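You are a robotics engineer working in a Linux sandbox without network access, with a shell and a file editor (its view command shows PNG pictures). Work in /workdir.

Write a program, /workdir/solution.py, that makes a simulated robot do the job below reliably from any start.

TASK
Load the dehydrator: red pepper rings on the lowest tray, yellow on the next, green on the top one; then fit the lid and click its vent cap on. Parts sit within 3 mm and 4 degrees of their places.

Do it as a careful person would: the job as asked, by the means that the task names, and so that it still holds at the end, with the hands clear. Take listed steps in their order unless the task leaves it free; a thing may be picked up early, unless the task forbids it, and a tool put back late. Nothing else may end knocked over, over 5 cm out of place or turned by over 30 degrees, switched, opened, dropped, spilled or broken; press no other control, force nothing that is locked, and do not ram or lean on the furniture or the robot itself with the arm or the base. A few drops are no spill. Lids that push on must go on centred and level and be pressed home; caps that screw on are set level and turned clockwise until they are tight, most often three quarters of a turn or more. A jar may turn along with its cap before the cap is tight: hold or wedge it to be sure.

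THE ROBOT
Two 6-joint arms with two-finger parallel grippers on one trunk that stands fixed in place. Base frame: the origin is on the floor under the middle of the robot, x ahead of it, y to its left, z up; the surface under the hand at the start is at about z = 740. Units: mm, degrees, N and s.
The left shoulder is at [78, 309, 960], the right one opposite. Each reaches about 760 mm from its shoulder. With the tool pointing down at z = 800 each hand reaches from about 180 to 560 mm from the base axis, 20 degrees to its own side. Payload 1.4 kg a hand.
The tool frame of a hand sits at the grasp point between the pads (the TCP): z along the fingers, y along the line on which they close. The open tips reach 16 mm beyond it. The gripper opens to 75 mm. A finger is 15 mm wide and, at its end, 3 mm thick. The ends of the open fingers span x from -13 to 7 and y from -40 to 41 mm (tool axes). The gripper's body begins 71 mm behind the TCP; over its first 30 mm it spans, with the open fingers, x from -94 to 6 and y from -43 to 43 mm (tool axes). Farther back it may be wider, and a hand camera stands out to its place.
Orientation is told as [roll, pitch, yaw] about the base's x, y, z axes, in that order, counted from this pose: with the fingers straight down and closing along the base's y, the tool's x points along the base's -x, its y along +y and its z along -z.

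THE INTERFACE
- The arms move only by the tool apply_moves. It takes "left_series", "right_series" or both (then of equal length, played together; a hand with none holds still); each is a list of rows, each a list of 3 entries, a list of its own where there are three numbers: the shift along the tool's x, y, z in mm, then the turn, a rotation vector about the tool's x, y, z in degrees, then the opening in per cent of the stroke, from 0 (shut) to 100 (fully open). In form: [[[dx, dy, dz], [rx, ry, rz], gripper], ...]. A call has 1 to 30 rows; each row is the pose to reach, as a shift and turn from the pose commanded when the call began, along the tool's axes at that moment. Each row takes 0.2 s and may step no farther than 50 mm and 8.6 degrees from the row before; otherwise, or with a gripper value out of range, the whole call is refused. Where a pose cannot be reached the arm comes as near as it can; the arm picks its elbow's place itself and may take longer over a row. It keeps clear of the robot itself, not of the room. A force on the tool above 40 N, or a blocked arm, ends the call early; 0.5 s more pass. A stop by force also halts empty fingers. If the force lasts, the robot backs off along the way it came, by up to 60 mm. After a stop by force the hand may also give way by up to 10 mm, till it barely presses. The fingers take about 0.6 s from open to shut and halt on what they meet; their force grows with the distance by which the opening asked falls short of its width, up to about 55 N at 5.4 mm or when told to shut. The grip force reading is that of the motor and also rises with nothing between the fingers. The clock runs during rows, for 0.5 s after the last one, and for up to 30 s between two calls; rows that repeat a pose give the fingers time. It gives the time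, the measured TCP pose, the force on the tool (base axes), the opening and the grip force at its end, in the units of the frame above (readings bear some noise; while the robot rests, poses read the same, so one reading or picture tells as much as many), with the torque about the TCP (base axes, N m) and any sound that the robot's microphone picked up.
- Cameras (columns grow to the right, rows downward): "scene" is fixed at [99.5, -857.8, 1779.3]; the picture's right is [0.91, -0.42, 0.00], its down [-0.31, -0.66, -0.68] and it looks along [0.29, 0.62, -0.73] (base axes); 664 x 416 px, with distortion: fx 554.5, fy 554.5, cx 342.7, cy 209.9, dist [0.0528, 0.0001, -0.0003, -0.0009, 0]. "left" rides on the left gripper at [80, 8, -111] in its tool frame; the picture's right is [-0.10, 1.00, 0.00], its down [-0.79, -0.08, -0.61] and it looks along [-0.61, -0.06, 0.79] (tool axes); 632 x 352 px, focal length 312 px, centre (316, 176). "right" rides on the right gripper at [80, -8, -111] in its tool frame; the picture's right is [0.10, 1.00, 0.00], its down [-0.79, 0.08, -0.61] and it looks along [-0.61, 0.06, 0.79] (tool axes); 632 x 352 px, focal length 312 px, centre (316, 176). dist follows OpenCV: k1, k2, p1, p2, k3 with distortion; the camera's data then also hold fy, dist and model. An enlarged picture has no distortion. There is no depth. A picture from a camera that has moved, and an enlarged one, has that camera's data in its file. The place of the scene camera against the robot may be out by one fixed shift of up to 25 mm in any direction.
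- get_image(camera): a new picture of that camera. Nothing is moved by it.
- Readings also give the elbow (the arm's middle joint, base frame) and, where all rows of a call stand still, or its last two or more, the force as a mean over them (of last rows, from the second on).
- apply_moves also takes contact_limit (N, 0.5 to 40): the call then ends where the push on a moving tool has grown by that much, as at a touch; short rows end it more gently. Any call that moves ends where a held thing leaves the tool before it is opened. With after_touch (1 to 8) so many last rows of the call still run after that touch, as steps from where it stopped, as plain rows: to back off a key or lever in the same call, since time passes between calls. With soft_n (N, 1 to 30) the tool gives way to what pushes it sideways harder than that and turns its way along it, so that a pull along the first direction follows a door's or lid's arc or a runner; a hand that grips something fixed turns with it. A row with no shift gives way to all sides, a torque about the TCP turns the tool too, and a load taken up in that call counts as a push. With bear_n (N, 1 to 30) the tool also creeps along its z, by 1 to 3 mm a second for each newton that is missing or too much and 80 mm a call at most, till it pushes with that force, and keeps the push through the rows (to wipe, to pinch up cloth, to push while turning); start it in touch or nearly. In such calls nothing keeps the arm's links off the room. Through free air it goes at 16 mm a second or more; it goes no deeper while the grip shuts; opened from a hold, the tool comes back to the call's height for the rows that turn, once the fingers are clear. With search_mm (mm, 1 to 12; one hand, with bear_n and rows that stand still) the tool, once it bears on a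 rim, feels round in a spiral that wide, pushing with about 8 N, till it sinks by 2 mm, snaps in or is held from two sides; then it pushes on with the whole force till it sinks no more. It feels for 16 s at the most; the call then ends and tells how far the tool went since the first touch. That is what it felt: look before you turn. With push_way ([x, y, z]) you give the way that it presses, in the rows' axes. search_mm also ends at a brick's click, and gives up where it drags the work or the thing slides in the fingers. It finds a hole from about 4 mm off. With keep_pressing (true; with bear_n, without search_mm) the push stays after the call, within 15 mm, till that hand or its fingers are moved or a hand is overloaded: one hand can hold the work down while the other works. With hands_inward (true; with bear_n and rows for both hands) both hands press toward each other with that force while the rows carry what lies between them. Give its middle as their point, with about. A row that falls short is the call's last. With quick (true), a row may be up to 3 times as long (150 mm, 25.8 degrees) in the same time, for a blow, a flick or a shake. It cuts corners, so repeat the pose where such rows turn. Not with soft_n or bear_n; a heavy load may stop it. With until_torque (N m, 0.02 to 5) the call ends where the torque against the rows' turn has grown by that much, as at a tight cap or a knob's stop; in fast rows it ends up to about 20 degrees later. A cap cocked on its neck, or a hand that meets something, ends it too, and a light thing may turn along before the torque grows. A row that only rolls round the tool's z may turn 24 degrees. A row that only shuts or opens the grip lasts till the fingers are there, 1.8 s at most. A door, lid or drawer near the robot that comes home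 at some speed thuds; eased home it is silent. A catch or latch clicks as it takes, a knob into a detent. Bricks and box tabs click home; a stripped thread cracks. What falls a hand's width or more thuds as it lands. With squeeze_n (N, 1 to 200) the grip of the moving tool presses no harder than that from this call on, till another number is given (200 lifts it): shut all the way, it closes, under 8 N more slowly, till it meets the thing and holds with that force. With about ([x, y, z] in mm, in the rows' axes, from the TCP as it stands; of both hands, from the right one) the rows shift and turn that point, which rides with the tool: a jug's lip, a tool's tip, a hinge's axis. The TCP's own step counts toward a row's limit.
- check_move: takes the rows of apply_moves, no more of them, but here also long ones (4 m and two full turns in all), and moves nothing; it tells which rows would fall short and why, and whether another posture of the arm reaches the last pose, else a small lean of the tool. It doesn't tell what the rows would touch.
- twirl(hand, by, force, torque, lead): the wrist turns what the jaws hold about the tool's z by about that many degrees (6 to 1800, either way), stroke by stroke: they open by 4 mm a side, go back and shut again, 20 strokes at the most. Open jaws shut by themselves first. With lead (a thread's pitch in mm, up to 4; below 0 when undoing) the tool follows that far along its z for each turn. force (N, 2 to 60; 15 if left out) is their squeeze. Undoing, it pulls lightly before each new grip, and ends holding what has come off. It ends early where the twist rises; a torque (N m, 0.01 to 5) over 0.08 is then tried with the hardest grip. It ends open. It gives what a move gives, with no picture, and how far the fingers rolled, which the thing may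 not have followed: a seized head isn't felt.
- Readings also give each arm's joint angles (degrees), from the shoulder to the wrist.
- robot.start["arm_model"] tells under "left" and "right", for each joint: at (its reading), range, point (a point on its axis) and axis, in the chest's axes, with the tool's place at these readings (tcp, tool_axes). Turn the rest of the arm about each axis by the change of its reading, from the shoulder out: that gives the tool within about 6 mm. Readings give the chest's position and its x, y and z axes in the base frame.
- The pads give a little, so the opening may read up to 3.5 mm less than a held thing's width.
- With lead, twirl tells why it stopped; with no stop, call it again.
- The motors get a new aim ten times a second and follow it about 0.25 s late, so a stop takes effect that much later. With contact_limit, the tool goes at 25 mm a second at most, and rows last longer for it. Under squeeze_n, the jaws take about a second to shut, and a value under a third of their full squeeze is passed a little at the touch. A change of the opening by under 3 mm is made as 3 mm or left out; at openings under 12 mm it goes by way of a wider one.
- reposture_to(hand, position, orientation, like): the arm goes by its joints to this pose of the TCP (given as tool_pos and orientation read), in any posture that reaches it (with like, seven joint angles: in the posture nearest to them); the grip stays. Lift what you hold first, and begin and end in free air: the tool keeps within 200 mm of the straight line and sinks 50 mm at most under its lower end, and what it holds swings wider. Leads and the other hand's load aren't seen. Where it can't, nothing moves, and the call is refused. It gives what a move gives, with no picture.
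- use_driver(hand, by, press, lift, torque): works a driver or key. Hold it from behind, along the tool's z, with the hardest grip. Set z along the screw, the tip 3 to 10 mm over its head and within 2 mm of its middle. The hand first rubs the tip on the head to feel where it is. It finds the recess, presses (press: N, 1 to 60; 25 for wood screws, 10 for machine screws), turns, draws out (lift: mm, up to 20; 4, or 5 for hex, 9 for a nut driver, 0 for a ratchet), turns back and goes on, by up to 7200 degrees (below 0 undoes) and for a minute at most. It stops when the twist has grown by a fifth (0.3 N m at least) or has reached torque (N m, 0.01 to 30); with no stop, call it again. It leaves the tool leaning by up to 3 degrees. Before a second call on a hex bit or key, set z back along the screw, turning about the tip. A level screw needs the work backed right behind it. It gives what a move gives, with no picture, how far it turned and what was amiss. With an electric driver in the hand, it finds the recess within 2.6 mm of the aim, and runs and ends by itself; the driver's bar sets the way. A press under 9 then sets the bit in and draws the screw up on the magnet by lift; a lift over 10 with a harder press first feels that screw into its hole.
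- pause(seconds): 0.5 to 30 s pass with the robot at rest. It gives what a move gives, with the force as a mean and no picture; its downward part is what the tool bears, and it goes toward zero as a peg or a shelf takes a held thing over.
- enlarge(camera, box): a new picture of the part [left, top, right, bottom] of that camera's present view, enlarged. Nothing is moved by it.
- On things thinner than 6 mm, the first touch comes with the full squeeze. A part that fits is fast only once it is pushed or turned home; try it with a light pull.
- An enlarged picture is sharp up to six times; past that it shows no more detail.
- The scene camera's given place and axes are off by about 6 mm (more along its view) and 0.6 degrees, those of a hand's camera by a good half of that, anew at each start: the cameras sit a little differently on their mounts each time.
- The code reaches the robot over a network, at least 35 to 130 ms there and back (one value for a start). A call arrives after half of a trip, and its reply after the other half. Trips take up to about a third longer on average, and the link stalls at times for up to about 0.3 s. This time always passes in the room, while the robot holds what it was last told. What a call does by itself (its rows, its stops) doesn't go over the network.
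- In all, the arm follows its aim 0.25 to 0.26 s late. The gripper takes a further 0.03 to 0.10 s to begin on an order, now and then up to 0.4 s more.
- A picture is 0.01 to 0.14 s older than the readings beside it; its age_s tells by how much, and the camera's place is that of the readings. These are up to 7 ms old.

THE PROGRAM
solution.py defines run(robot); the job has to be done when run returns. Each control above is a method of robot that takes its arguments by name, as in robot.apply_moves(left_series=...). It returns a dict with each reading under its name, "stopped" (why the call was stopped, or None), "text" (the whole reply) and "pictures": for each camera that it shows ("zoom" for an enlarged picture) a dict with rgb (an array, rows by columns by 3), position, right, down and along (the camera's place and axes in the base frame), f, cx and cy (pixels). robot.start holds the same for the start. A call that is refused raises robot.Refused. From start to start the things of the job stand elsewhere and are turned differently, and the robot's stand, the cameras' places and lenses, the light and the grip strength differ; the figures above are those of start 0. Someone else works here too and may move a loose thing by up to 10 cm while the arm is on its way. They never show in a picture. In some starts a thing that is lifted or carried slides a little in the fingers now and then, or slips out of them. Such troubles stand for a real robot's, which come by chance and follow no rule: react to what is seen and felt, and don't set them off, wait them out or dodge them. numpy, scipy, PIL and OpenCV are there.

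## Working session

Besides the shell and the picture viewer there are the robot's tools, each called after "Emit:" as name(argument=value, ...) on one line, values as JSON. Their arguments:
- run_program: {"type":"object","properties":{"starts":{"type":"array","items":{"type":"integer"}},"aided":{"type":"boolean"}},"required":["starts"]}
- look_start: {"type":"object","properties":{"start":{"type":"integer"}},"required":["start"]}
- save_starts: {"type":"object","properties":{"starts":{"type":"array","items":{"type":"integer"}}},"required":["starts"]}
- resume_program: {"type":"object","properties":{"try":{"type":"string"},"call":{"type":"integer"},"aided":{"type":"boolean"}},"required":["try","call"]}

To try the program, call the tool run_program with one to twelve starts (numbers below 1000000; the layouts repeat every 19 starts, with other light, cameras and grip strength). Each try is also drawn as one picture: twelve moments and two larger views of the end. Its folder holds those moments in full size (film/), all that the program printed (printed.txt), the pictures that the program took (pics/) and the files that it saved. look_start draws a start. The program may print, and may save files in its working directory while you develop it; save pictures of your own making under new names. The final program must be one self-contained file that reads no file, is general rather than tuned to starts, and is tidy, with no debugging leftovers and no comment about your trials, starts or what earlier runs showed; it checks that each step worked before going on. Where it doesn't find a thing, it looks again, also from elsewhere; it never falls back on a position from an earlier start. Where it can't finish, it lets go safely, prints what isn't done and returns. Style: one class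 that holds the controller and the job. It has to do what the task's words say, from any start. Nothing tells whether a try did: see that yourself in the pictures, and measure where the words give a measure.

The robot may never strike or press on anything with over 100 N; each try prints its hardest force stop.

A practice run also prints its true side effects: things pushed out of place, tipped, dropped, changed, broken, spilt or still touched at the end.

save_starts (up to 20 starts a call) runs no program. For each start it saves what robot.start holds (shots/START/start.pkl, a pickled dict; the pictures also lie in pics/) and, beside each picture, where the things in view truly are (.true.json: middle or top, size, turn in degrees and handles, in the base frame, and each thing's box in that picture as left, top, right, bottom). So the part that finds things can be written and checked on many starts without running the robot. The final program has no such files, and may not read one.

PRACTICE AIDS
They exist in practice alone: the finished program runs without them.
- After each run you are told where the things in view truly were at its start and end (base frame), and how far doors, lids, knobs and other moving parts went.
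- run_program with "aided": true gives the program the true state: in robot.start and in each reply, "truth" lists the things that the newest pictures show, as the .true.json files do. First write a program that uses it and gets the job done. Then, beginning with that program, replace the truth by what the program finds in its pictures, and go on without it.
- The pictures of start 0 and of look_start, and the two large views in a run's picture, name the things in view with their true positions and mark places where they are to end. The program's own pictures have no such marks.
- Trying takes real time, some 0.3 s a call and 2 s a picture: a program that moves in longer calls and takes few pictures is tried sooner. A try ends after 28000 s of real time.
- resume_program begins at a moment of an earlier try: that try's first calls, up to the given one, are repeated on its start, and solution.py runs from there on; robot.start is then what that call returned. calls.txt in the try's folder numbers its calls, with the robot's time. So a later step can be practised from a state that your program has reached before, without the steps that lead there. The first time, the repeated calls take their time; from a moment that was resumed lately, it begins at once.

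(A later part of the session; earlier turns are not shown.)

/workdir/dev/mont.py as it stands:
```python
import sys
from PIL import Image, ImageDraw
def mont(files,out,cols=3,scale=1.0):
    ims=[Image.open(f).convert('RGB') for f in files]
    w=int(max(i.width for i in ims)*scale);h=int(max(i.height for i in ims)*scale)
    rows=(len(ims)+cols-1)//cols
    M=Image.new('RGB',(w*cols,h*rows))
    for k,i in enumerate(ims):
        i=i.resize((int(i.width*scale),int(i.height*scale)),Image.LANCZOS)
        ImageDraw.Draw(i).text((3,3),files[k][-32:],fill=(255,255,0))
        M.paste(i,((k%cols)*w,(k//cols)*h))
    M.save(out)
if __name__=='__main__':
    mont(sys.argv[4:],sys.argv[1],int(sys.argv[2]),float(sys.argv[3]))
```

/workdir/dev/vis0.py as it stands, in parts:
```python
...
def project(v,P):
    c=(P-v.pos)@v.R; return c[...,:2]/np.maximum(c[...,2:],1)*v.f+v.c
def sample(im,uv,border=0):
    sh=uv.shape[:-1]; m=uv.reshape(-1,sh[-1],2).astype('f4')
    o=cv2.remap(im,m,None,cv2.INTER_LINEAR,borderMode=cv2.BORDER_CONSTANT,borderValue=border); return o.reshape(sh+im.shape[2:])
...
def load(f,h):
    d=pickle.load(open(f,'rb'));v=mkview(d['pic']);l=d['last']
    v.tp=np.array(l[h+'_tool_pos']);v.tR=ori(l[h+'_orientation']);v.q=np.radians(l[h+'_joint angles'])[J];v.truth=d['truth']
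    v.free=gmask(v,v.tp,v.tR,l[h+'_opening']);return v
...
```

Emit:
run_program(starts=[15])

```text
start 15: the program ran to its end; ended at 29 s after 24 calls; force stops 0; side effects: none; picture: runs/009_start15/film.png
truly, at the start (base frame, mm): dehydrator base middle [414.0, 324.0, 771.0], turned -90.0 degrees; drying tray middle [285.0, 568.0, 757.0], turned -9.0 degrees; red pepper ring middle [367.0, -232.0, 748.0], turned 178.0 degrees; red pepper ring middle [332.0, 45.0, 758.0], turned 115.0 degrees; red pepper ring middle [445.0, -55.0, 758.0], turned -173.0 degrees; red pepper ring middle [239.0, 122.0, 758.0], turned 53.0 degrees; drying tray middle [317.0, 805.0, 757.0], turned -180.0 degrees; yellow pepper ring middle [410.0, 170.0, 758.0], turned -9.0 degrees; yellow pepper ring middle [390.0, -143.0, 758.0], turned -173.0 degrees; yellow pepper ring middle [326.0, -48.0, 758.0], turned -74.0 degrees; yellow pepper ring middle [521.0, -201.0, 748.0], turned -81.0 degrees; drying tray middle [579.0, 671.0, 757.0], turned 9.0 degrees; green pepper ring middle [435.0, 32.0, 758.0], turned 42.0 degrees; green pepper ring middle [256.0, -240.0, 748.0], turned -90.0 degrees; green pepper ring middle [294.0, -129.0, 758.0], turned 85.0 degrees; dehydrator lid middle [627.0, -26.0, 759.0], turned -10.0 degrees
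truly, at the end (base frame, mm): dehydrator base middle [414.0, 324.0, 771.0], turned -90.0 degrees; drying tray middle [285.0, 568.0, 757.0], turned -9.0 degrees; red pepper ring middle [367.0, -232.0, 748.0], turned 178.0 degrees; red pepper ring middle [332.0, 45.0, 758.0], turned 115.0 degrees; red pepper ring middle [445.0, -55.0, 758.0], turned -173.0 degrees; red pepper ring middle [239.0, 122.0, 758.0], turned 53.0 degrees; drying tray middle [317.0, 805.0, 757.0], turned -180.0 degrees; yellow pepper ring middle [410.0, 170.0, 758.0], turned -9.0 degrees; yellow pepper ring middle [390.0, -143.0, 758.0], turned -173.0 degrees; yellow pepper ring middle [326.0, -48.0, 758.0], turned -74.0 degrees; yellow pepper ring middle [521.0, -201.0, 748.0], turned -81.0 degrees; drying tray middle [579.0, 671.0, 757.0], turned 9.0 degrees; green pepper ring middle [435.0, 32.0, 758.0], turned 42.0 degrees; green pepper ring middle [256.0, -240.0, 748.0], turned -90.0 degrees; green pepper ring middle [250.0, 347.0, 748.0], turned -175.0 degrees; green pepper ring middle [294.0, -129.0, 758.0], turned 85.0 degrees
```

```bash
cd /workdir; d=$(ls -d runs/* | tail -1); cat $d/log.txt | cut -c1-330; python3 - $d <<'E'
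import sys;sys.path.insert(0,'dev')
from vis0 import *
t=[]
for n,ax in(('side',0),('front',1)):
    v=load(sys.argv[1]+f'/{n}.pkl','right');A,Z=np.meshgrid(np.arange(-180,180,.45),np.arange(-330,50,.45));P=np.zeros(A.shape+(3,));P[...,ax]=A;P[...,2]=Z
    im=sample(v.rgb,project(v,v.tp+P@v.tR.T));im=(255*(im/255)**.5).astype('u1')
    for k in range(-320,50,20): im[int((k+330)/.45),::4]=(0,255,255) if k%100 else (255,0,0)
    for k in range(-160,180,20): im[::4,int((k+180)/.45)]=(0,255,255) if k%100 else (255,0,0)
    t.append(im)
Image.fromarray(np.hstack(t)).save('dev/m1.png')
E
```

```text
left dq [-0.03 -1.36  1.68  0.68  0.09  1.87] cmd [ 330.  400. 1000.] err [-10.1  -4.    0.5] [-0.22  1.1   1.9 ] F [-2.5, -0.4, -1.3] open 75.0 0.1 None t 1.8
right dq [ 4.51 -6.8   8.57 -1.1  -4.18 -2.82] cmd [ 400. -300.  950.] err [-17.6  34.6   4.8] [ 4.88 -1.74  6.18] F [-5.2, -1.2, -1.7] open 75.0 0.1 None t 3.5
right dq [ 3.26 -2.33  3.3  -2.26 -3.64 -1.5 ] cmd [ 400. -300.  950.] err [-15.3  32.2  -1.4] [ 5.97  2.58 13.35] F [4.2, 0.4, 1.4] open 75.0 0.0 None t 6.8
right dq [ 2.59 -1.04  1.25  0.5  -4.3  -8.51] cmd [ 350. -300.  950.] err [-8.  19.1  0.5] [ 4.38  0.53 11.09] F [2.9, -0.5, 1.1] open 75.0 0.2 None t 11.0
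0 760 right hand would fall short: row 12, 13, 14, 15, 16, 17, 18, 19 (row 12: the arm would meet the robot's body; short by 10.0 mm and 0.0 degrees; no clear posture reaches the last pose from here)
0 800 right hand would fall short: row 12, 13, 14, 15, 16, 17, 18, 19 (row 12: the arm would meet the robot's body; short by 8.0 mm and 0.0 degrees; no clear posture reaches the last pose from here)
0 850 right hand would fall short: row 12, 13, 14, 15, 16, 17, 18, 19 (row 12: the arm would meet the robot's body; short by 5.0 mm and 0.0 degrees; no clear posture reaches the last pose from here)
90 760 right hand would fall short: row 6, 7, 8, 9, 10, 11, 12, 13, 14, 15, 16, 17, 18, 19 (row 6: the arm would meet the robot's body; short by 13.0 mm and 0.0 degrees; no clear posture reaches the last pose from here)
90 800 right hand would fall short: row 7, 8, 9, 10, 11, 12, 13, 14, 15, 16, 17, 18, 19 (row 7: the arm would meet the robot's body; short by 5.0 mm and 0.0 degrees; no clear posture reaches the last pose from here)
90 850 right hand would fall short: row 10, 11, 12, 13, 14, 15, 16, 17, 18, 19 (row 10: the arm would meet the robot's body; short by 12.0 mm and 0.0 degrees; no clear posture reaches the last pose from here)
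right dq [ 5.7  -4.9   6.91 -0.49 -6.4  -4.81] cmd [ 560. -300.  900.] err [-27.2  62.3   6.3] [ 4.42  1.42 12.3 ] F [-3.4, -1.3, 0.2] open 0.0 34.4 None t 13.3
right dq [ 7.77 -4.28  5.75 -1.09 -5.98 -1.85] cmd [ 600. -330.  800.] err [-17.7  87.5  10.3] [ 4.62  0.29 11.85] F [0.3, 0.9, 1.7] open 0.0 34.3 None t 14.9
right dq [ 7.97 -6.95  4.7   1.82 -5.88 -1.75] cmd [ 600. -330.  720.] err [-12.2  90.   37.9] [ 4.58 -0.51 12.04] F [-1.5, 1.1, 2.0] open 0.0 34.5 stopped in row 19 (right hand): the force on the tool changed by as much as was asked; the commanded pose now lies on the row's line, as far along as the tool got t 19.2
time_s: 19.2
left_tool_pos: [321.5, 397.9, 1001.5]
left_orientation: [0.0, 0.7, 0.5]
left_wrist_force: [0.2, 0.3, -0.7]
left_ft_torque: [0.0, 0.0, 0.03]
left_opening: 75.0
left_grip_force: 0.0
left_joint angles: [-17.8, 11.5, 0.0, 87.1, 82.1, 90.2, -17.2]
left_elbow: [128.9, 321.9, 1218.8]
right_too
right dq [ 7.97 -6.95  4.7   1.82 -5.88 -1.75] cmd [ 600. -330.  720.] err [-12.2  90.   38. ] [ 4.58 -0.51 12.04] F [-0.6, -1.4, 1.1] open 0.0 34.7 None t 20.2
right dq [-0.    2.08  0.71 -1.29 -0.01 -0.  ] cmd [ 587.8 -240.   808. ] err [ -4.4  -0.3 -20.4] [-0.08  1.51 -0.01] F [0.1, -0.1, -2.0] open 0.0 34.7 None t 21.4
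right dq [-0.12  0.98 -0.81 -0.91 -0.23 -0.37] cmd [ 537.8 -240.   858. ] err [ 6.5  0.3 -2.6] [ 0.03 -0.7   0.36] F [4.3, 0.0, -0.5] open 0.0 34.6 None t 22.5
time_s: 23.5
left_tool_pos: [321.5, 398.0, 1001.7]
left_orientation: [0.0, 0.7, 0.5]
left_wrist_forc
right dq [-0.   -0.2   0.96 -0.75 -0.4  -0.51] cmd [ 450. -300.  900.] err [-0.9  0.5 -2.5] [ 0.4 -0.1  0.5] F [-1.7, -1.1, -0.4] open 0.0 35.1 None t 24.5
right dq [-0.1   0.61 -0.76 -0.74 -0.4  -0.51] cmd [ 400. -300.  950.] err [ 6.5  0.  -0.8] [ 0.4 -1.   0.4] F [1.9, 0.0, 0.9] open 0.0 34.8 None t 25.7
right dq [-0.1  -0.89  1.15  0.56 -0.39 -0.51] cmd [ 450. -300.  900.] err [-6.4  0.2  1.9] [0.4 0.8 0.4] F [-3.5, -0.5, -1.0] open 0.0 34.5 None t 26.9
right dq [-0.1  -2.81  0.    8.25 -0.4  -0.51] cmd [ 600. -300.  900.] err [-75.2   0.2   1.1] [ 0.41 -3.1   0.41] F [-6.1, -0.3, -2.1] open 0.0 34.1 None t 27.9
time_s: 27.9
left_tool_pos: [321.5, 398.0, 1001.7]
left_orientation: [0.0, 0.7, 0.5]
left_wrist_force: [0.2, -1.0, -0.1]
left_ft_torque: [0.01, 0.0, 0.0]
left_opening: 75.0
left_grip_force: 0.0
left_j t of reach, approached as far as the arm can: row 2 (row 2: joint 4 at its end (1 is at the shoulder); short by 10.0 mm and 0.0 degrees)
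right joints allow a turn about the tool's z of: [120.0, -120.0]
chest position: [-0.1, 0.1, 960.0]
chest axes: [[1.0, 0.0, 0.0], [0.0, 1.0, 0.0], [0.0, 0.0, 1.0]]
right dq [ -0.   -17.7   28.06  -8.75  -0.4   -0.51] cmd [ 450. -300.  900.] err [-86.1   0.8  -3.2] [0.39 1.5  0.49] F [3.6, 0.1, 0.9] open 0.0 34.4 None t 29.4
```

View /workdir/dev/m1.png

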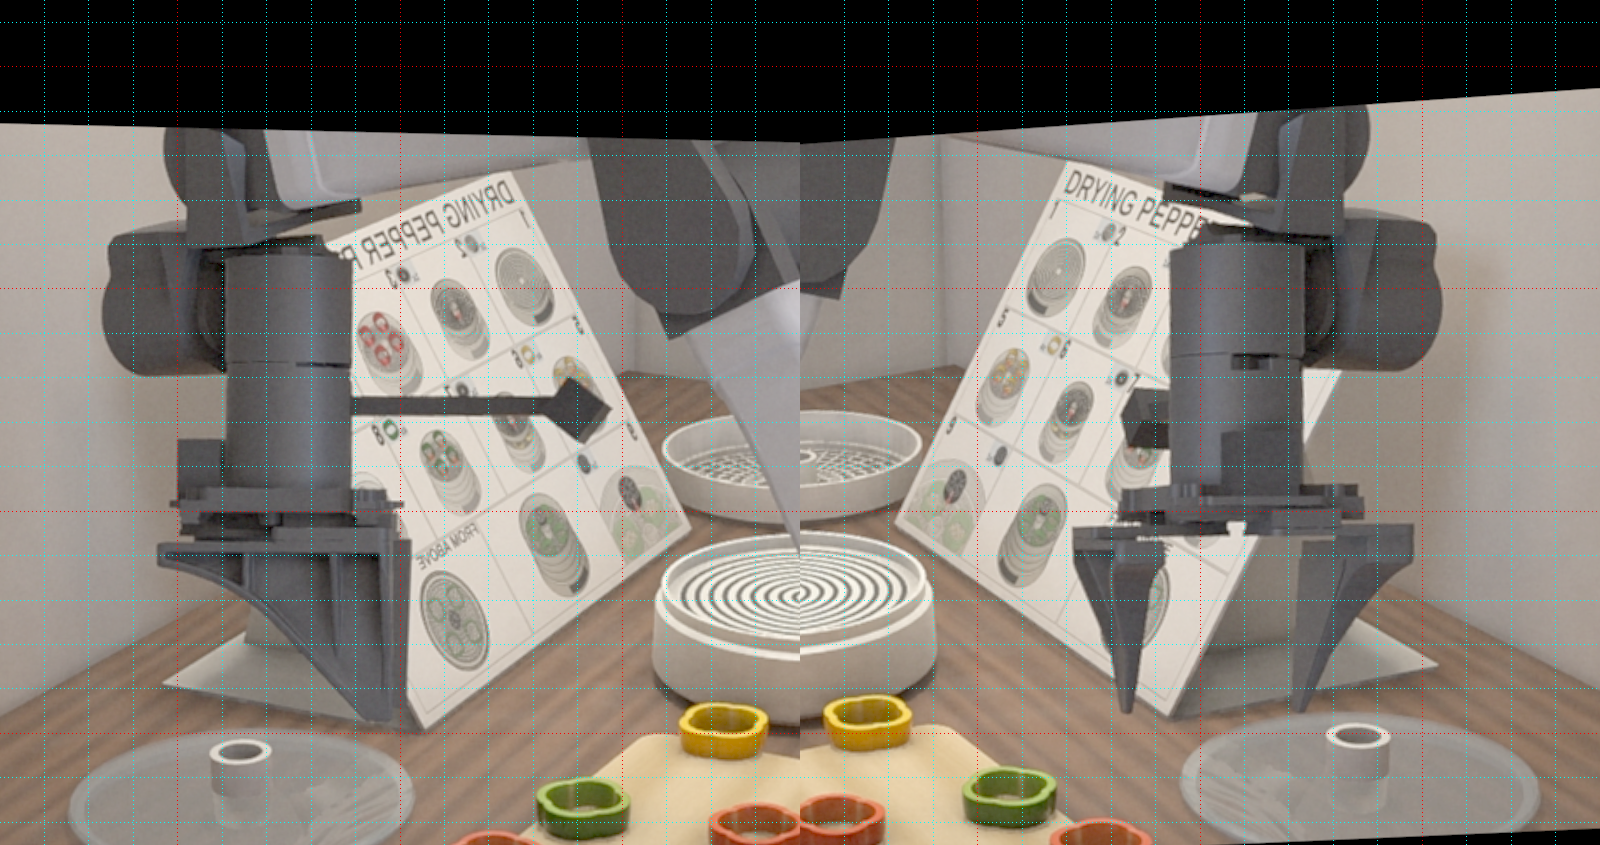

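```bash
cd /workdir; ls; ls runs; cat dev/kin.py dev/base.py dev/vis0.py
```

```text
dev
pics
runs
shots
solution.py
start0
002_start18
003_start15
004_start18
005_start18
006_start18
007_start0
007_start18
007_start5
008_start18
009_start15
import numpy as np, cv2
from scipy.spatial.transform import Rotation as Rot
DOWN=np.diag([-1.,1.,-1.])
def rv(v): return cv2.Rodrigues(np.asarray(v,float))[0]
def vr(R): return Rot.from_matrix(R).as_rotvec()
def ori(o): return Rot.from_euler('xyz',o,degrees=True).as_matrix()@DOWN
J=[0,1,3,4,5,6]
class Kin:
    def __init__(s,m,chest):
        s.at=np.radians(m['at'])[J]; s.lim=np.radians(m['range'])[J]
        s.pt=np.array(m['point'])[J]+chest; s.ax=np.array(m['axis'])[J]; s.ax/=np.linalg.norm(s.ax,axis=1)[:,None]
        s.p0=np.array(m['tcp'])+chest; u,_,v=np.linalg.svd(np.array(m['tool_axes']).T); s.R0=u@v
    def fk(s,q,full=False):
        R=np.eye(3);t=np.zeros(3);P=[];A=[]
        for i in range(6):
            P.append(R@s.pt[i]+t);A.append(R@s.ax[i])
            r=rv(s.ax[i]*(q[i]-s.at[i]))
            t=t+R@(s.pt[i]-r@s.pt[i]);R=R@r
        p=R@s.p0+t;R=R@s.R0
        if full: return p,R,np.array(P),np.array(A)
        return p,R
    def ik(s,p,R,q0,n=60):
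        q=np.array(q0,float)
        for _ in range(n):
            a,B,P,A=s.fk(q,True)
            e=np.r_[p-a,200*vr(R@B.T)]
            if np.abs(e).max()<0.02: break
            Jm=np.r_[np.cross(A,a-P).T,200*A.T]
            d=np.linalg.solve(Jm.T@Jm+25*np.eye(6),Jm.T@e)
            q=np.clip(q+d*min(1,0.4/np.abs(d).max()),s.lim[:,0],s.lim[:,1])
        return q,np.linalg.norm(e)
import pickle, time
from PIL import Image
np.set_printoptions(precision=2,suppress=True,linewidth=170)
LOG=open('log.txt','w')
def tool(az,tilt=0,spin=0):
    return rv([0,0,np.radians(az)])@rv([0,-np.radians(tilt),0])@rv([0,0,np.radians(spin)])@DOWN
class Dev:
    def __init__(s,robot):
        s.r=robot; s.last=robot.start; s.log=[]
        s.K={h:Kin(robot.start['arm_model'][h],np.array([0,0,960.])) for h in('left','right')}
        s.cmd={h:s.pose(h) for h in s.K}; s.g={h:100 for h in s.K}
    def pose(s,h): return np.array(s.last[h+'_tool_pos']),ori(s.last[h+'_orientation'])
    def q(s,h): return np.radians(s.last[h+'_joint angles'])[J]
    def go(s,h,p=None,R=None,g=None,step=40,hold=0,**kw):
        p0,R0=s.cmd[h]
        p=p0 if p is None else np.array(p,float); R=R0 if R is None else R
        if g is not None: s.g[h]=g
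        d=R0.T@(p-p0); w=np.degrees(vr(R0.T@R))
        n=int(max(1,np.ceil(np.linalg.norm(d)/step),np.ceil(np.linalg.norm(w)/8)))
        rows=[[(d*min(k,n)/n).tolist(),(w*min(k,n)/n).tolist(),s.g[h]] for k in range(1,n+1+hold)]
        t=time.time()
        s.last=s.r.apply_moves(**{h+'_series':rows},**kw)
        s.cmd[h]=(p,R)
        a,B=s.pose(h)
        qc,_=s.K[h].ik(p,R,s.q(h))
        s.log.append(dict(h=h,p=p,R=R,qc=qc,last={k:v for k,v in s.last.items() if k!='pictures'},kw=kw))
        pickle.dump(s.log,open('log.pkl','wb'))
        print(file=LOG,flush=True,*[h,'dq',np.degrees(s.q(h)-qc),'cmd',p,'err',a-p,np.degrees(vr(B@R.T)),'F',s.last[h+'_wrist_force'],'open',s.last[h+'_opening'],s.last[h+'_grip_force'],s.last['stopped'],'t',s.last['time_s'],])
        return s.last
    def pic(s,cam,name,box=None):
        r=s.r.enlarge(camera=cam,box=box) if box else s.r.get_image(camera=cam)
        p=r['pictures']['zoom' if box else cam]
        Image.fromarray(p['rgb']).save(name+'.png')
        pickle.dump(dict(pic=p,last={k:v for k,v in s.last.items() if k!='pictures'},truth=r.get('truth')),open(name+'.pkl','wb'))
        return p
    def zoom(s,cam,name,P,half,ref):
        d=np.array(P)-ref['position']; z=d@ref['along']
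        u=ref['cx']+ref['f']*(d@ref['right'])/z; v=ref['cy']+ref['f']*(d@ref['down'])/z
        w=half*ref['f']/z; H,W=ref['rgb'].shape[:2]
        return s.pic(cam,name,[int(max(0,u-w)),int(max(0,v-w*H/W)),int(min(W,u+w)),int(min(H,v+w*H/W))])
import sys;sys.path.insert(0,'/workdir/dev')
from kin import *
import pickle,glob
from types import SimpleNamespace as NS
from PIL import Image
np.set_printoptions(precision=2,suppress=True,linewidth=170)
UP=np.array([0,0,1.])
def unit(v): return v/np.linalg.norm(v,axis=-1,keepdims=True)
def project(v,P):
    c=(P-v.pos)@v.R; return c[...,:2]/np.maximum(c[...,2:],1)*v.f+v.c
def sample(im,uv,border=0):
    sh=uv.shape[:-1]; m=uv.reshape(-1,sh[-1],2).astype('f4')
    o=cv2.remap(im,m,None,cv2.INTER_LINEAR,borderMode=cv2.BORDER_CONSTANT,borderValue=border); return o.reshape(sh+im.shape[2:])
def gmask(v,p,R,opening,m=4):
    M=np.ones(v.rgb.shape[:2],'u1'); h=opening/2
    parts=[[(x,y,z) for x in(-94,6+m) for y in(-h-30,h+30) for z in(-71+m,-100)]]
    for s in(-1,1):
        for seg in(((16+m,-6,3),(-10,-22,6)),((-10,-22,6),(-71,-94,25))):
            parts.append([(x,s*y,z) for z,b,t in seg for x in(b-m,6+m) for y in(h-m,h+t+m)])
    for P in parts:
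        cv2.fillConvexPoly(M,cv2.convexHull(project(v,p+np.array(P,float)@R.T).astype('i4')),0)
    return M
def mkview(pic):
    v=NS(rgb=pic['rgb'],pos=np.array(pic['position']),R=np.array([pic['right'],pic['down'],pic['along']]).T,f=pic['f'],c=np.array([pic['cx'],pic['cy']])-.5)
    u,_,w=np.linalg.svd(v.R);v.R=u@w
    v.gray=cv2.GaussianBlur(v.rgb.astype('f4').mean(2),(0,0),.7); v.free=np.ones(v.gray.shape,'u1'); return v
def load(f,h):
    d=pickle.load(open(f,'rb'));v=mkview(d['pic']);l=d['last']
    v.tp=np.array(l[h+'_tool_pos']);v.tR=ori(l[h+'_orientation']);v.q=np.radians(l[h+'_joint angles'])[J];v.truth=d['truth']
    v.free=gmask(v,v.tp,v.tR,l[h+'_opening']);return v
def ring_pts(E,step=4):
    o=[]
    for k,(r,z,pol) in enumerate(E):
        a=np.linspace(0,2*np.pi,int(np.clip(6.3*r/step,24,120)),endpoint=False)
        o.append(np.c_[r*np.cos(a),r*np.sin(a),z+0*a,np.cos(a),np.sin(a),0*a,pol+0*a,k+0*a])
    return np.vstack(o)
def edges(v,P,N,pol,w):
    uv=project(v,P);T=np.cross(N,v.n);t=unit(project(v,P+.5*T)-uv);n=t[:,::-1]*[1,-1]
    out=project(v,P+N)-uv;sc=(out*n).sum(1);n*=np.sign(sc)[:,None];sc=abs(sc)
    W=np.maximum(w*sc,1.5);K=int(np.clip(W.max()*2,4,40));s=np.linspace(-1,1,2*K+1)*(W[:,None]+.5)
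    Q=uv[:,None]+s[...,None]*n[:,None]
    g=(sample(v.gray,Q+.6*n[:,None])-sample(v.gray,Q-.6*n[:,None]))*pol[:,None]
    ok=sample(v.free.astype('f4'),Q).min(1)>.99
    i=np.clip((g*np.exp(-.5*(s/W[:,None])**2)).argmax(1),1,2*K-1);k=np.arange(len(P))
    a,b,c=g[k,i-1],g[k,i],g[k,i+1];den=np.minimum(a-2*b+c,-1e-6)
    off=s[k,i]+np.clip(.5*(a-c)/den,-1,1)*(s[:,1]-s[:,0])
    return uv+off[:,None]*n,n,ok,ok&(b>3)&(den<-1e-5),sc
def fit(v,M,c,Rm,stages,wall=None):
    for w,rmax in stages:
        S=M[np.hypot(M[:,0],M[:,1])<=rmax]
        if wall:
            e=(v.pos-c)@Rm;t=(wall[1]-S[:,2])/(e[2]-S[:,2]);x=S[:,:2]+t[:,None]*(e[:2]-S[:,:2])
            S=S[(np.hypot(*x.T)<wall[0]-2)|(S[:,2]>wall[1]-.1)]
        v.n=Rm[:,2];Q,n,ok,good,sc=edges(v,c+S[:,:3]@Rm.T,S[:,3:6]@Rm.T,S[:,6],w)
        if good.sum()<12: return None
        S,Q,n,sc=S[good],Q[good],n[good],sc[good]
        for it in range(4):
            X=S[:,:3]@Rm.T;r=((project(v,c+X)-Q)*n).sum(1)
            G=np.stack([((project(v,c+X+.1*e)-Q)*n).sum(1)-r for e in np.eye(3)],1)*10
            Jm=np.c_[G,np.cross(X,G)@Rm[:,:2]]
            s=max(1.5*np.median(abs(r)),.3);W=1/(1+(r/s)**2)/s**2
            d=-np.linalg.solve(Jm.T@(Jm*W[:,None])+np.diag([.01,.01,.01,100,100]),Jm.T@(W*r))
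            c=c+d[:3];Rm=Rm@rv([d[3],d[4],0])
    return NS(c=c,R=Rm,S=S,Q=Q,n=n,r=r,inl=(abs(r)<.7).sum(),vis=ok.sum(),rms=np.median(abs(r)))
def bull(v,c,span=60):
    g=np.arange(-span-50,span+50.1,1.);X,Y=np.meshgrid(g,g);uv=project(v,c+np.stack([X,Y,0*X],-1))
    im=cv2.GaussianBlur(sample(v.gray,uv),(0,0),.8);fr=cv2.erode(sample(v.free,uv),np.ones((5,5)))
    z=cv2.Sobel(im,-1,1,0)+1j*cv2.Sobel(im,-1,0,1);z=z*z/(abs(z)**2+400)*fr
    k=np.arange(-50,51);K=k[None]+1j*k[:,None];K=K*K/(abs(K)**2+1)*(abs(K)<50)*(abs(K)>9)/(abs(K)+1)
    A=cv2.filter2D(z.real,-1,K.real)+cv2.filter2D(z.imag,-1,K.imag);A=A[50:-50,50:-50]
    i,j=np.unravel_index(A.argmax(),A.shape);return c+[j-span,i-span,0],A.max()/abs(K).sum()
BASE=[(12+9*k+4*j,-8,2*j-1) for k in range(9) for j in(0,1)]
def draw(v,fits,name,sc=2):
    im=cv2.resize(v.rgb,None,fx=sc,fy=sc,interpolation=cv2.INTER_CUBIC);im[cv2.resize(v.free,None,fx=sc,fy=sc)==0,2]+=50
    for f in fits:
        if f is None: continue
        for p,r in zip(project(v,f.c+f.S[:,:3]@f.R.T),f.r): cv2.circle(im,tuple(((p+.5)*sc).astype(int)),1,(0,255,0) if abs(r)<.7 else (255,0,0),-1)
    Image.fromarray(im).save(name)
```

View /workdir/start0/pics/000_scene.png

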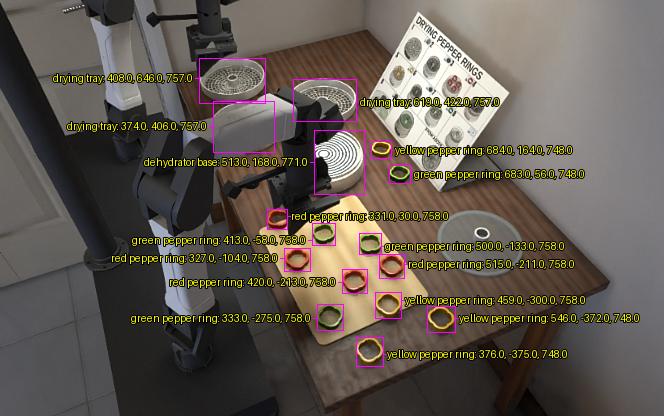

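```bash
cd /workdir; ls shots/0 shots/0/pics; python3 - <<'E'
import json,glob,pickle
import numpy as np
d=json.load(open('shots/0/pics/'+[f for f in sorted(__import__('os').listdir('shots/0/pics')) if 'scene' in f and 'true' in f][0]))
print(json.dumps(d)[:2500])
s=pickle.load(open('shots/0/start.pkl','rb'))
print(s.keys()); print(s['arm_model'])
E
ls runs/008_start18 runs/008_start18/* | head -120; ls dev
```

```text
shots/0:
pics
start.pkl

shots/0/pics:
000_left.json
000_left.png
000_left.true.json
000_right.json
000_right.png
000_right.true.json
000_scene.json
000_scene.png
000_scene.true.json
{"time_s": 0.0, "things": [{"name": "dehydrator base", "centre": [513.0, 168.0, 771.0], "size": [212.0, 212.0, 62.0], "yaw": -90.0, "tilt": 0, "foot_top_z": [740.0, 802.0], "box": [314, 130, 364, 194]}, {"name": "drying tray", "centre": [374.0, 406.0, 757.0], "size": [200.0, 200.0, 34.0], "yaw": -4.0, "tilt": 0, "foot_top_z": [740.0, 774.0], "handles": [[374.0, 406.0, 756.0]], "box": [213, 101, 274, 152]}, {"name": "red pepper ring", "centre": [420.0, -213.0, 758.0], "size": [51.0, 52.0, 16.0], "yaw": 95.0, "tilt": 0, "foot_top_z": [750.0, 766.0], "box": [342, 269, 367, 293]}, {"name": "red pepper ring", "centre": [327.0, -104.0, 758.0], "size": [51.0, 52.0, 16.0], "yaw": 25.0, "tilt": 0, "foot_top_z": [750.0, 766.0], "box": [284, 248, 310, 271]}, {"name": "red pepper ring", "centre": [515.0, -211.0, 758.0], "size": [51.0, 52.0, 16.0], "yaw": -164.0, "tilt": 0, "foot_top_z": [750.0, 766.0], "box": [379, 254, 404, 278]}, {"name": "red pepper ring", "centre": [331.0, 30.0, 758.0], "size": [51.0, 52.0, 16.0], "yaw": -35.0, "tilt": 0, "foot_top_z": [750.0, 766.0], "box": [267, 209, 287, 229]}, {"name": "drying tray", "centre": [408.0, 646.0, 757.0], "size": [200.0, 200.0, 34.0],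 "yaw": 7.0, "tilt": 0, "foot_top_z": [740.0, 774.0], "handles": [[408.0, 646.0, 756.0]], "box": [199, 58, 265, 103]}, {"name": "yellow pepper ring", "centre": [684.0, 164.0, 748.0], "size": [51.0, 51.0, 16.0], "yaw": 42.0, "tilt": 0, "foot_top_z": [740.0, 756.0], "box": [371, 141, 391, 158]}, {"name": "yellow pepper ring", "centre": [459.0, -300.0, 758.0], "size": [51.0, 51.0, 16.0], "yaw": -155.0, "tilt": 0, "foot_top_z": [750.0, 766.0], "box": [375, 292, 401, 318]}, {"name": "yellow pepper ring", "centre": [376.0, -375.0, 748.0], "size": [51.0, 51.0, 16.0], "yaw": -81.0, "tilt": 0, "foot_top_z": [740.0, 756.0], "box": [356, 337, 383, 366]}, {"name": "yellow pepper ring", "centre": [546.0, -372.0, 748.0], "size": [51.0, 51.0, 16.0], "yaw": -77.0, "tilt": 0, "foot_top_z": [740.0, 756.0], "box": [427, 306, 455, 332]}, {"name": "drying tray", "centre": [619.0, 422.0, 757.0], "size": [200.0, 200.0, 34.0], "yaw": 5.0, "tilt": 0, "foot_top_z": [740.0, 774.0], "handles": [[619.0, 422.0, 756.0]], "box": [293, 79, 356, 121]}, {"name": "green pepper ring", "centre": [683.0, 56.0, 748.0], "size": [52.0, 51.0, 16.0], "yaw": -60.0, "tilt": 0, "foot_top_z": [740.0, 756.0], "box": [389, 165, 410, 183]}, {"name": "green pepper ring", "centre": [333.0, -275.0, 758.0], "size": [52.0, 51.0, 16.0], "yaw"
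dict_keys(['stopped', 'text', 'time_s', 'left_tool_pos', 'left_orientation', 'left_wrist_force', 'left_ft_torque', 'left_opening', 'left_grip_force', 'left_joint angles', 'left_elbow', 'right_tool_pos', 'right_orientation', 'right_wrist_force', 'right_ft_torque', 'right_opening', 'right_grip_force', 'right_joint angles', 'right_elbow', 'chest position', 'chest axes', 'pictures', 'arm_model'])
{'left': {'at': [-28.37, 6.58, 0.0, 99.81, 74.73, 90.83, -27.62], 'range': [[-148.0, 173.0], [-88.0, 118.0], [0.0, 0.0], [2.0, 175.0], [-88.0, 88.0], [2.0, 178.0], [-118.0, 118.0]], 'point': [[60.0, 300.0, -40.9], [77.6, 309.5, 0.0], [77.6, 309.5, 0.0], [104.2, 323.8, 262.3], [325.9, 443.6, 250.7], [359.4, 461.7, 175.9], [323.8, 443.0, 141.4]], 'axis': [[0.0, 0.0, -1.0], [-0.4752, 0.8799, 0.0], [0.0, 0.0, 0.0], [-0.4752, 0.8799, 0.0], [-0.4752, 0.8799, 0.0], [0.8797, 0.4751, -0.0196], [0.0241, -0.0034, 0.9997]], 'slides': [False, False, False, False, False, False, False], 'tcp': [276.6, 442.9, 11.5], 'tool_axes': [[-0.9996, -0.0132, 0.024], [-0.0131, 0.9999, 0.0037], [-0.0241, 0.0034, -0.9997]]}, 'right': {'at': [26.83, 8.0, 0.0, 96.81, 74.86, 89.06, 26.13], 'range': [[-148.0, 173.0], [-88.0, 118.0], [0.0, 0.0], [2.0, 175.0], [-88.0, 88.0], [2.0, 178.0], [-118.0, 118.0]], 'point': [[60.0, -300.0, -40.9], [77.8, -291.0, 0.0], [77.8, -291.0, 0.0], [110.6, -274.4, 261.4], [335.7, -160.6, 256.8], [371.3, -142.6, 183.1], [336.0, -159.8, 147.5]], 'axis': [[0.0, 0.0, 1.0], [-0.4513, 0.8924, 0.0], [0.0, 0.0, 0.0], [-0.4513, 0.8924, 0.0], [-0.4513, 0.8924, 0.0], [-0.8924, -0.4513, -0.0058], [-0.0022, 0.0173, -0.9998]], 'slides': [False, False, False, False, False, False, False], 'tcp': [291.7, -158.1, 16.6], 'tool_axes': [[-0.9999, -0.0122, 0.002], [-0.0121, 0.9998, 0.0173], [-0.0022, 0.0173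, -0.9998]]}}
runs/008_start18/base0.pkl
runs/008_start18/base0.png
runs/008_start18/base0_z.pkl
runs/008_start18/base0_z.png
runs/008_start18/base1.pkl
runs/008_start18/base1.png
runs/008_start18/base1_z.pkl
runs/008_start18/base1_z.png
runs/008_start18/calls.txt
runs/008_start18/cap0.pkl
runs/008_start18/cap0.png
runs/008_start18/cap0_z.pkl
runs/008_start18/cap0_z.png
runs/008_start18/cap1.pkl
runs/008_start18/cap1.png
runs/008_start18/cap1_z.pkl
runs/008_start18/cap1_z.png
runs/008_start18/film.png
runs/008_start18/lid0.pkl
runs/008_start18/lid0.png
runs/008_start18/lid0_z.pkl
runs/008_start18/lid0_z.png
runs/008_start18/lid1.pkl
runs/008_start18/lid1.png
runs/008_start18/lid1_z.pkl
runs/008_start18/lid1_z.png
runs/008_start18/log.pkl
runs/008_start18/log.txt
runs/008_start18/printed.txt
runs/008_start18/ring2_g.pkl
runs/008_start18/ring2_g.png
runs/008_start18/ring2_g_z.pkl
runs/008_start18/ring2_g_z.png
runs/008_start18/ring2_r.pkl
runs/008_start18/ring2_r.png
runs/008_start18/ring2_r_z.pkl
runs/008_start18/ring2_r_z.png
runs/008_start18/ring2_y.pkl
runs/008_start18/ring2_y.png
runs/008_start18/ring2_y_z.pkl
runs/008_start18/ring2_y_z.png
runs/008_start18/ring_g.pkl
runs/008_start18/ring_g.png
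runs/008_start18/ring_g_z.pkl
runs/008_start18/ring_g_z.png
runs/008_start18/ring_r.pkl
runs/008_start18/ring_r.png
runs/008_start18/ring_r_z.pkl
runs/008_start18/ring_r_z.png
runs/008_start18/ring_y.pkl
runs/008_start18/ring_y.png
runs/008_start18/ring_y_z.pkl
runs/008_start18/ring_y_z.png
runs/008_start18/solution.py
runs/008_start18/tray0.pkl
runs/008_start18/tray0.png
runs/008_start18/tray0_z.pkl
runs/008_start18/tray0_z.png
runs/008_start18/tray1.pkl
runs/008_start18/tray1.png
runs/008_start18/tray1_z.pkl
runs/008_start18/tray1_z.png
runs/008_start18/tray2.pkl
runs/008_start18/tray2.png
runs/008_start18/tray2_z.pkl
runs/008_start18/tray2_z.png
runs/008_start18/tray3.pkl
runs/008_start18/tray3.png
runs/008_start18/tray3_z.pkl
runs/008_start18/tray3_z.png

runs/008_start18:
base0.pkl
base0.png
base0_z.pkl
base0_z.png
base1.pkl
base1.png
base1_z.pkl
base1_z.png
calls.txt
cap0.pkl
cap0.png
cap0_z.pkl
cap0_z.png
cap1.pkl
cap1.png
cap1_z.pkl
cap1_z.png
film
film.png
lid0.pkl
lid0.png
lid0_z.pkl
lid0_z.png
lid1.pkl
lid1.png
lid1_z.pkl
lid1_z.png
log.pkl
log.txt
pics
printed.txt
ring2_g.pkl
ring2_g.png
ring2_g_z.pkl
ring2_g_z.png
ring2_r.pkl
ring2_r.png
ring2_r_z.pkl
ring2_r_z.png
ring2_y.pkl
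ring2_y.png
ring2_y_z.pkl
ring2_y_z.png
ring_g.pkl
ring_g.png
ring_g_z.pkl
ring_g_z.png
ring_r.pkl
base.py
basefits.pkl
card.py
d_0_left.png
d_0_right.png
d_18_left.png
d_18_right.png
d_5_left.png
d_5_right.png
d_b0.png
d_b1.png
d_b2.png
d_b3.png
d_b4.png
d_b5.png
d_b6.png
d_b7.png
d_l0.png
d_l1.png
d_t0.png
d_t1.png
d_t2.png
d_t3.png
e1.py
e2.py
e3.py
e4.py
e5.py
e6.py
kin.py
m1.png
m2.png
mont.py
prof.py
t1.py
t2.py
t3.py
t4.py
t5.py
t6.py
vis0.py
```

```bash
cd /workdir; cat > dev/lay.py <<'E'
import json,glob,cv2,numpy as np
from PIL import Image
tiles=[]
for s in range(19):
    T={}
    for f in glob.glob(f'shots/{s}/pics/*.true.json'):
        for t in json.load(open(f))['things']: T[(t['name'],tuple(t['centre']))]=t
    im=np.full((330,520,3),255,'u1'); sc=.32
    P=lambda x,y:(int(320-y*sc),int(320-x*sc))
    for y in(300,-300):
        cv2.circle(im,P(60,y),3,(0,0,0),-1); cv2.circle(im,P(60,y),int(480*sc),(200,200,200),1); cv2.circle(im,P(60,y),int(650*sc),(230,230,230),1)
    for t in T.values():
        n=t['name'];c=t['centre']
        col=(255,0,0) if 'red' in n else (220,180,0) if 'yellow' in n else (0,160,0) if 'green' in n else (0,0,255) if 'base' in n else (0,200,200) if 'lid' in n else (90,90,90)
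        if 'pepper' in n or 'tray' in n or 'base' in n or 'lid' in n or 'cap' in n: cv2.circle(im,P(c[0],c[1]),int(t['size'][0]/2*sc),col,2 if t['tilt']<3 else -1)
        else: cv2.putText(im,n[:12],P(c[0],c[1]),0,.4,(0,0,0))
        if 'pepper' in n and c[2]>755: cv2.circle(im,P(c[0],c[1]),1,(0,0,0),-1)
    cv2.putText(im,str(s)+' n=%d'%len(T),(5,20),0,.6,(0,0,0),2); cv2.rectangle(im,(0,0),(519,329),(0,0,0))
    tiles.append(im)
tiles.append(tiles[0]*0)
Image.fromarray(np.vstack([np.hstack(tiles[i:i+4]) for i in range(0,20,4)])).save('dev/lay.png')
E
python3 dev/lay.py; cd runs/008_start18; python3 ../../dev/mont.py ../../dev/m1.png 3 1 tray0.png tray1.png tray2.png base0.png lid0.png lid1.png cap0.png ring_r.png ring_g.png ring_y.png ring2_g_z.png cap1_z.png
```

```text
(no output)
```

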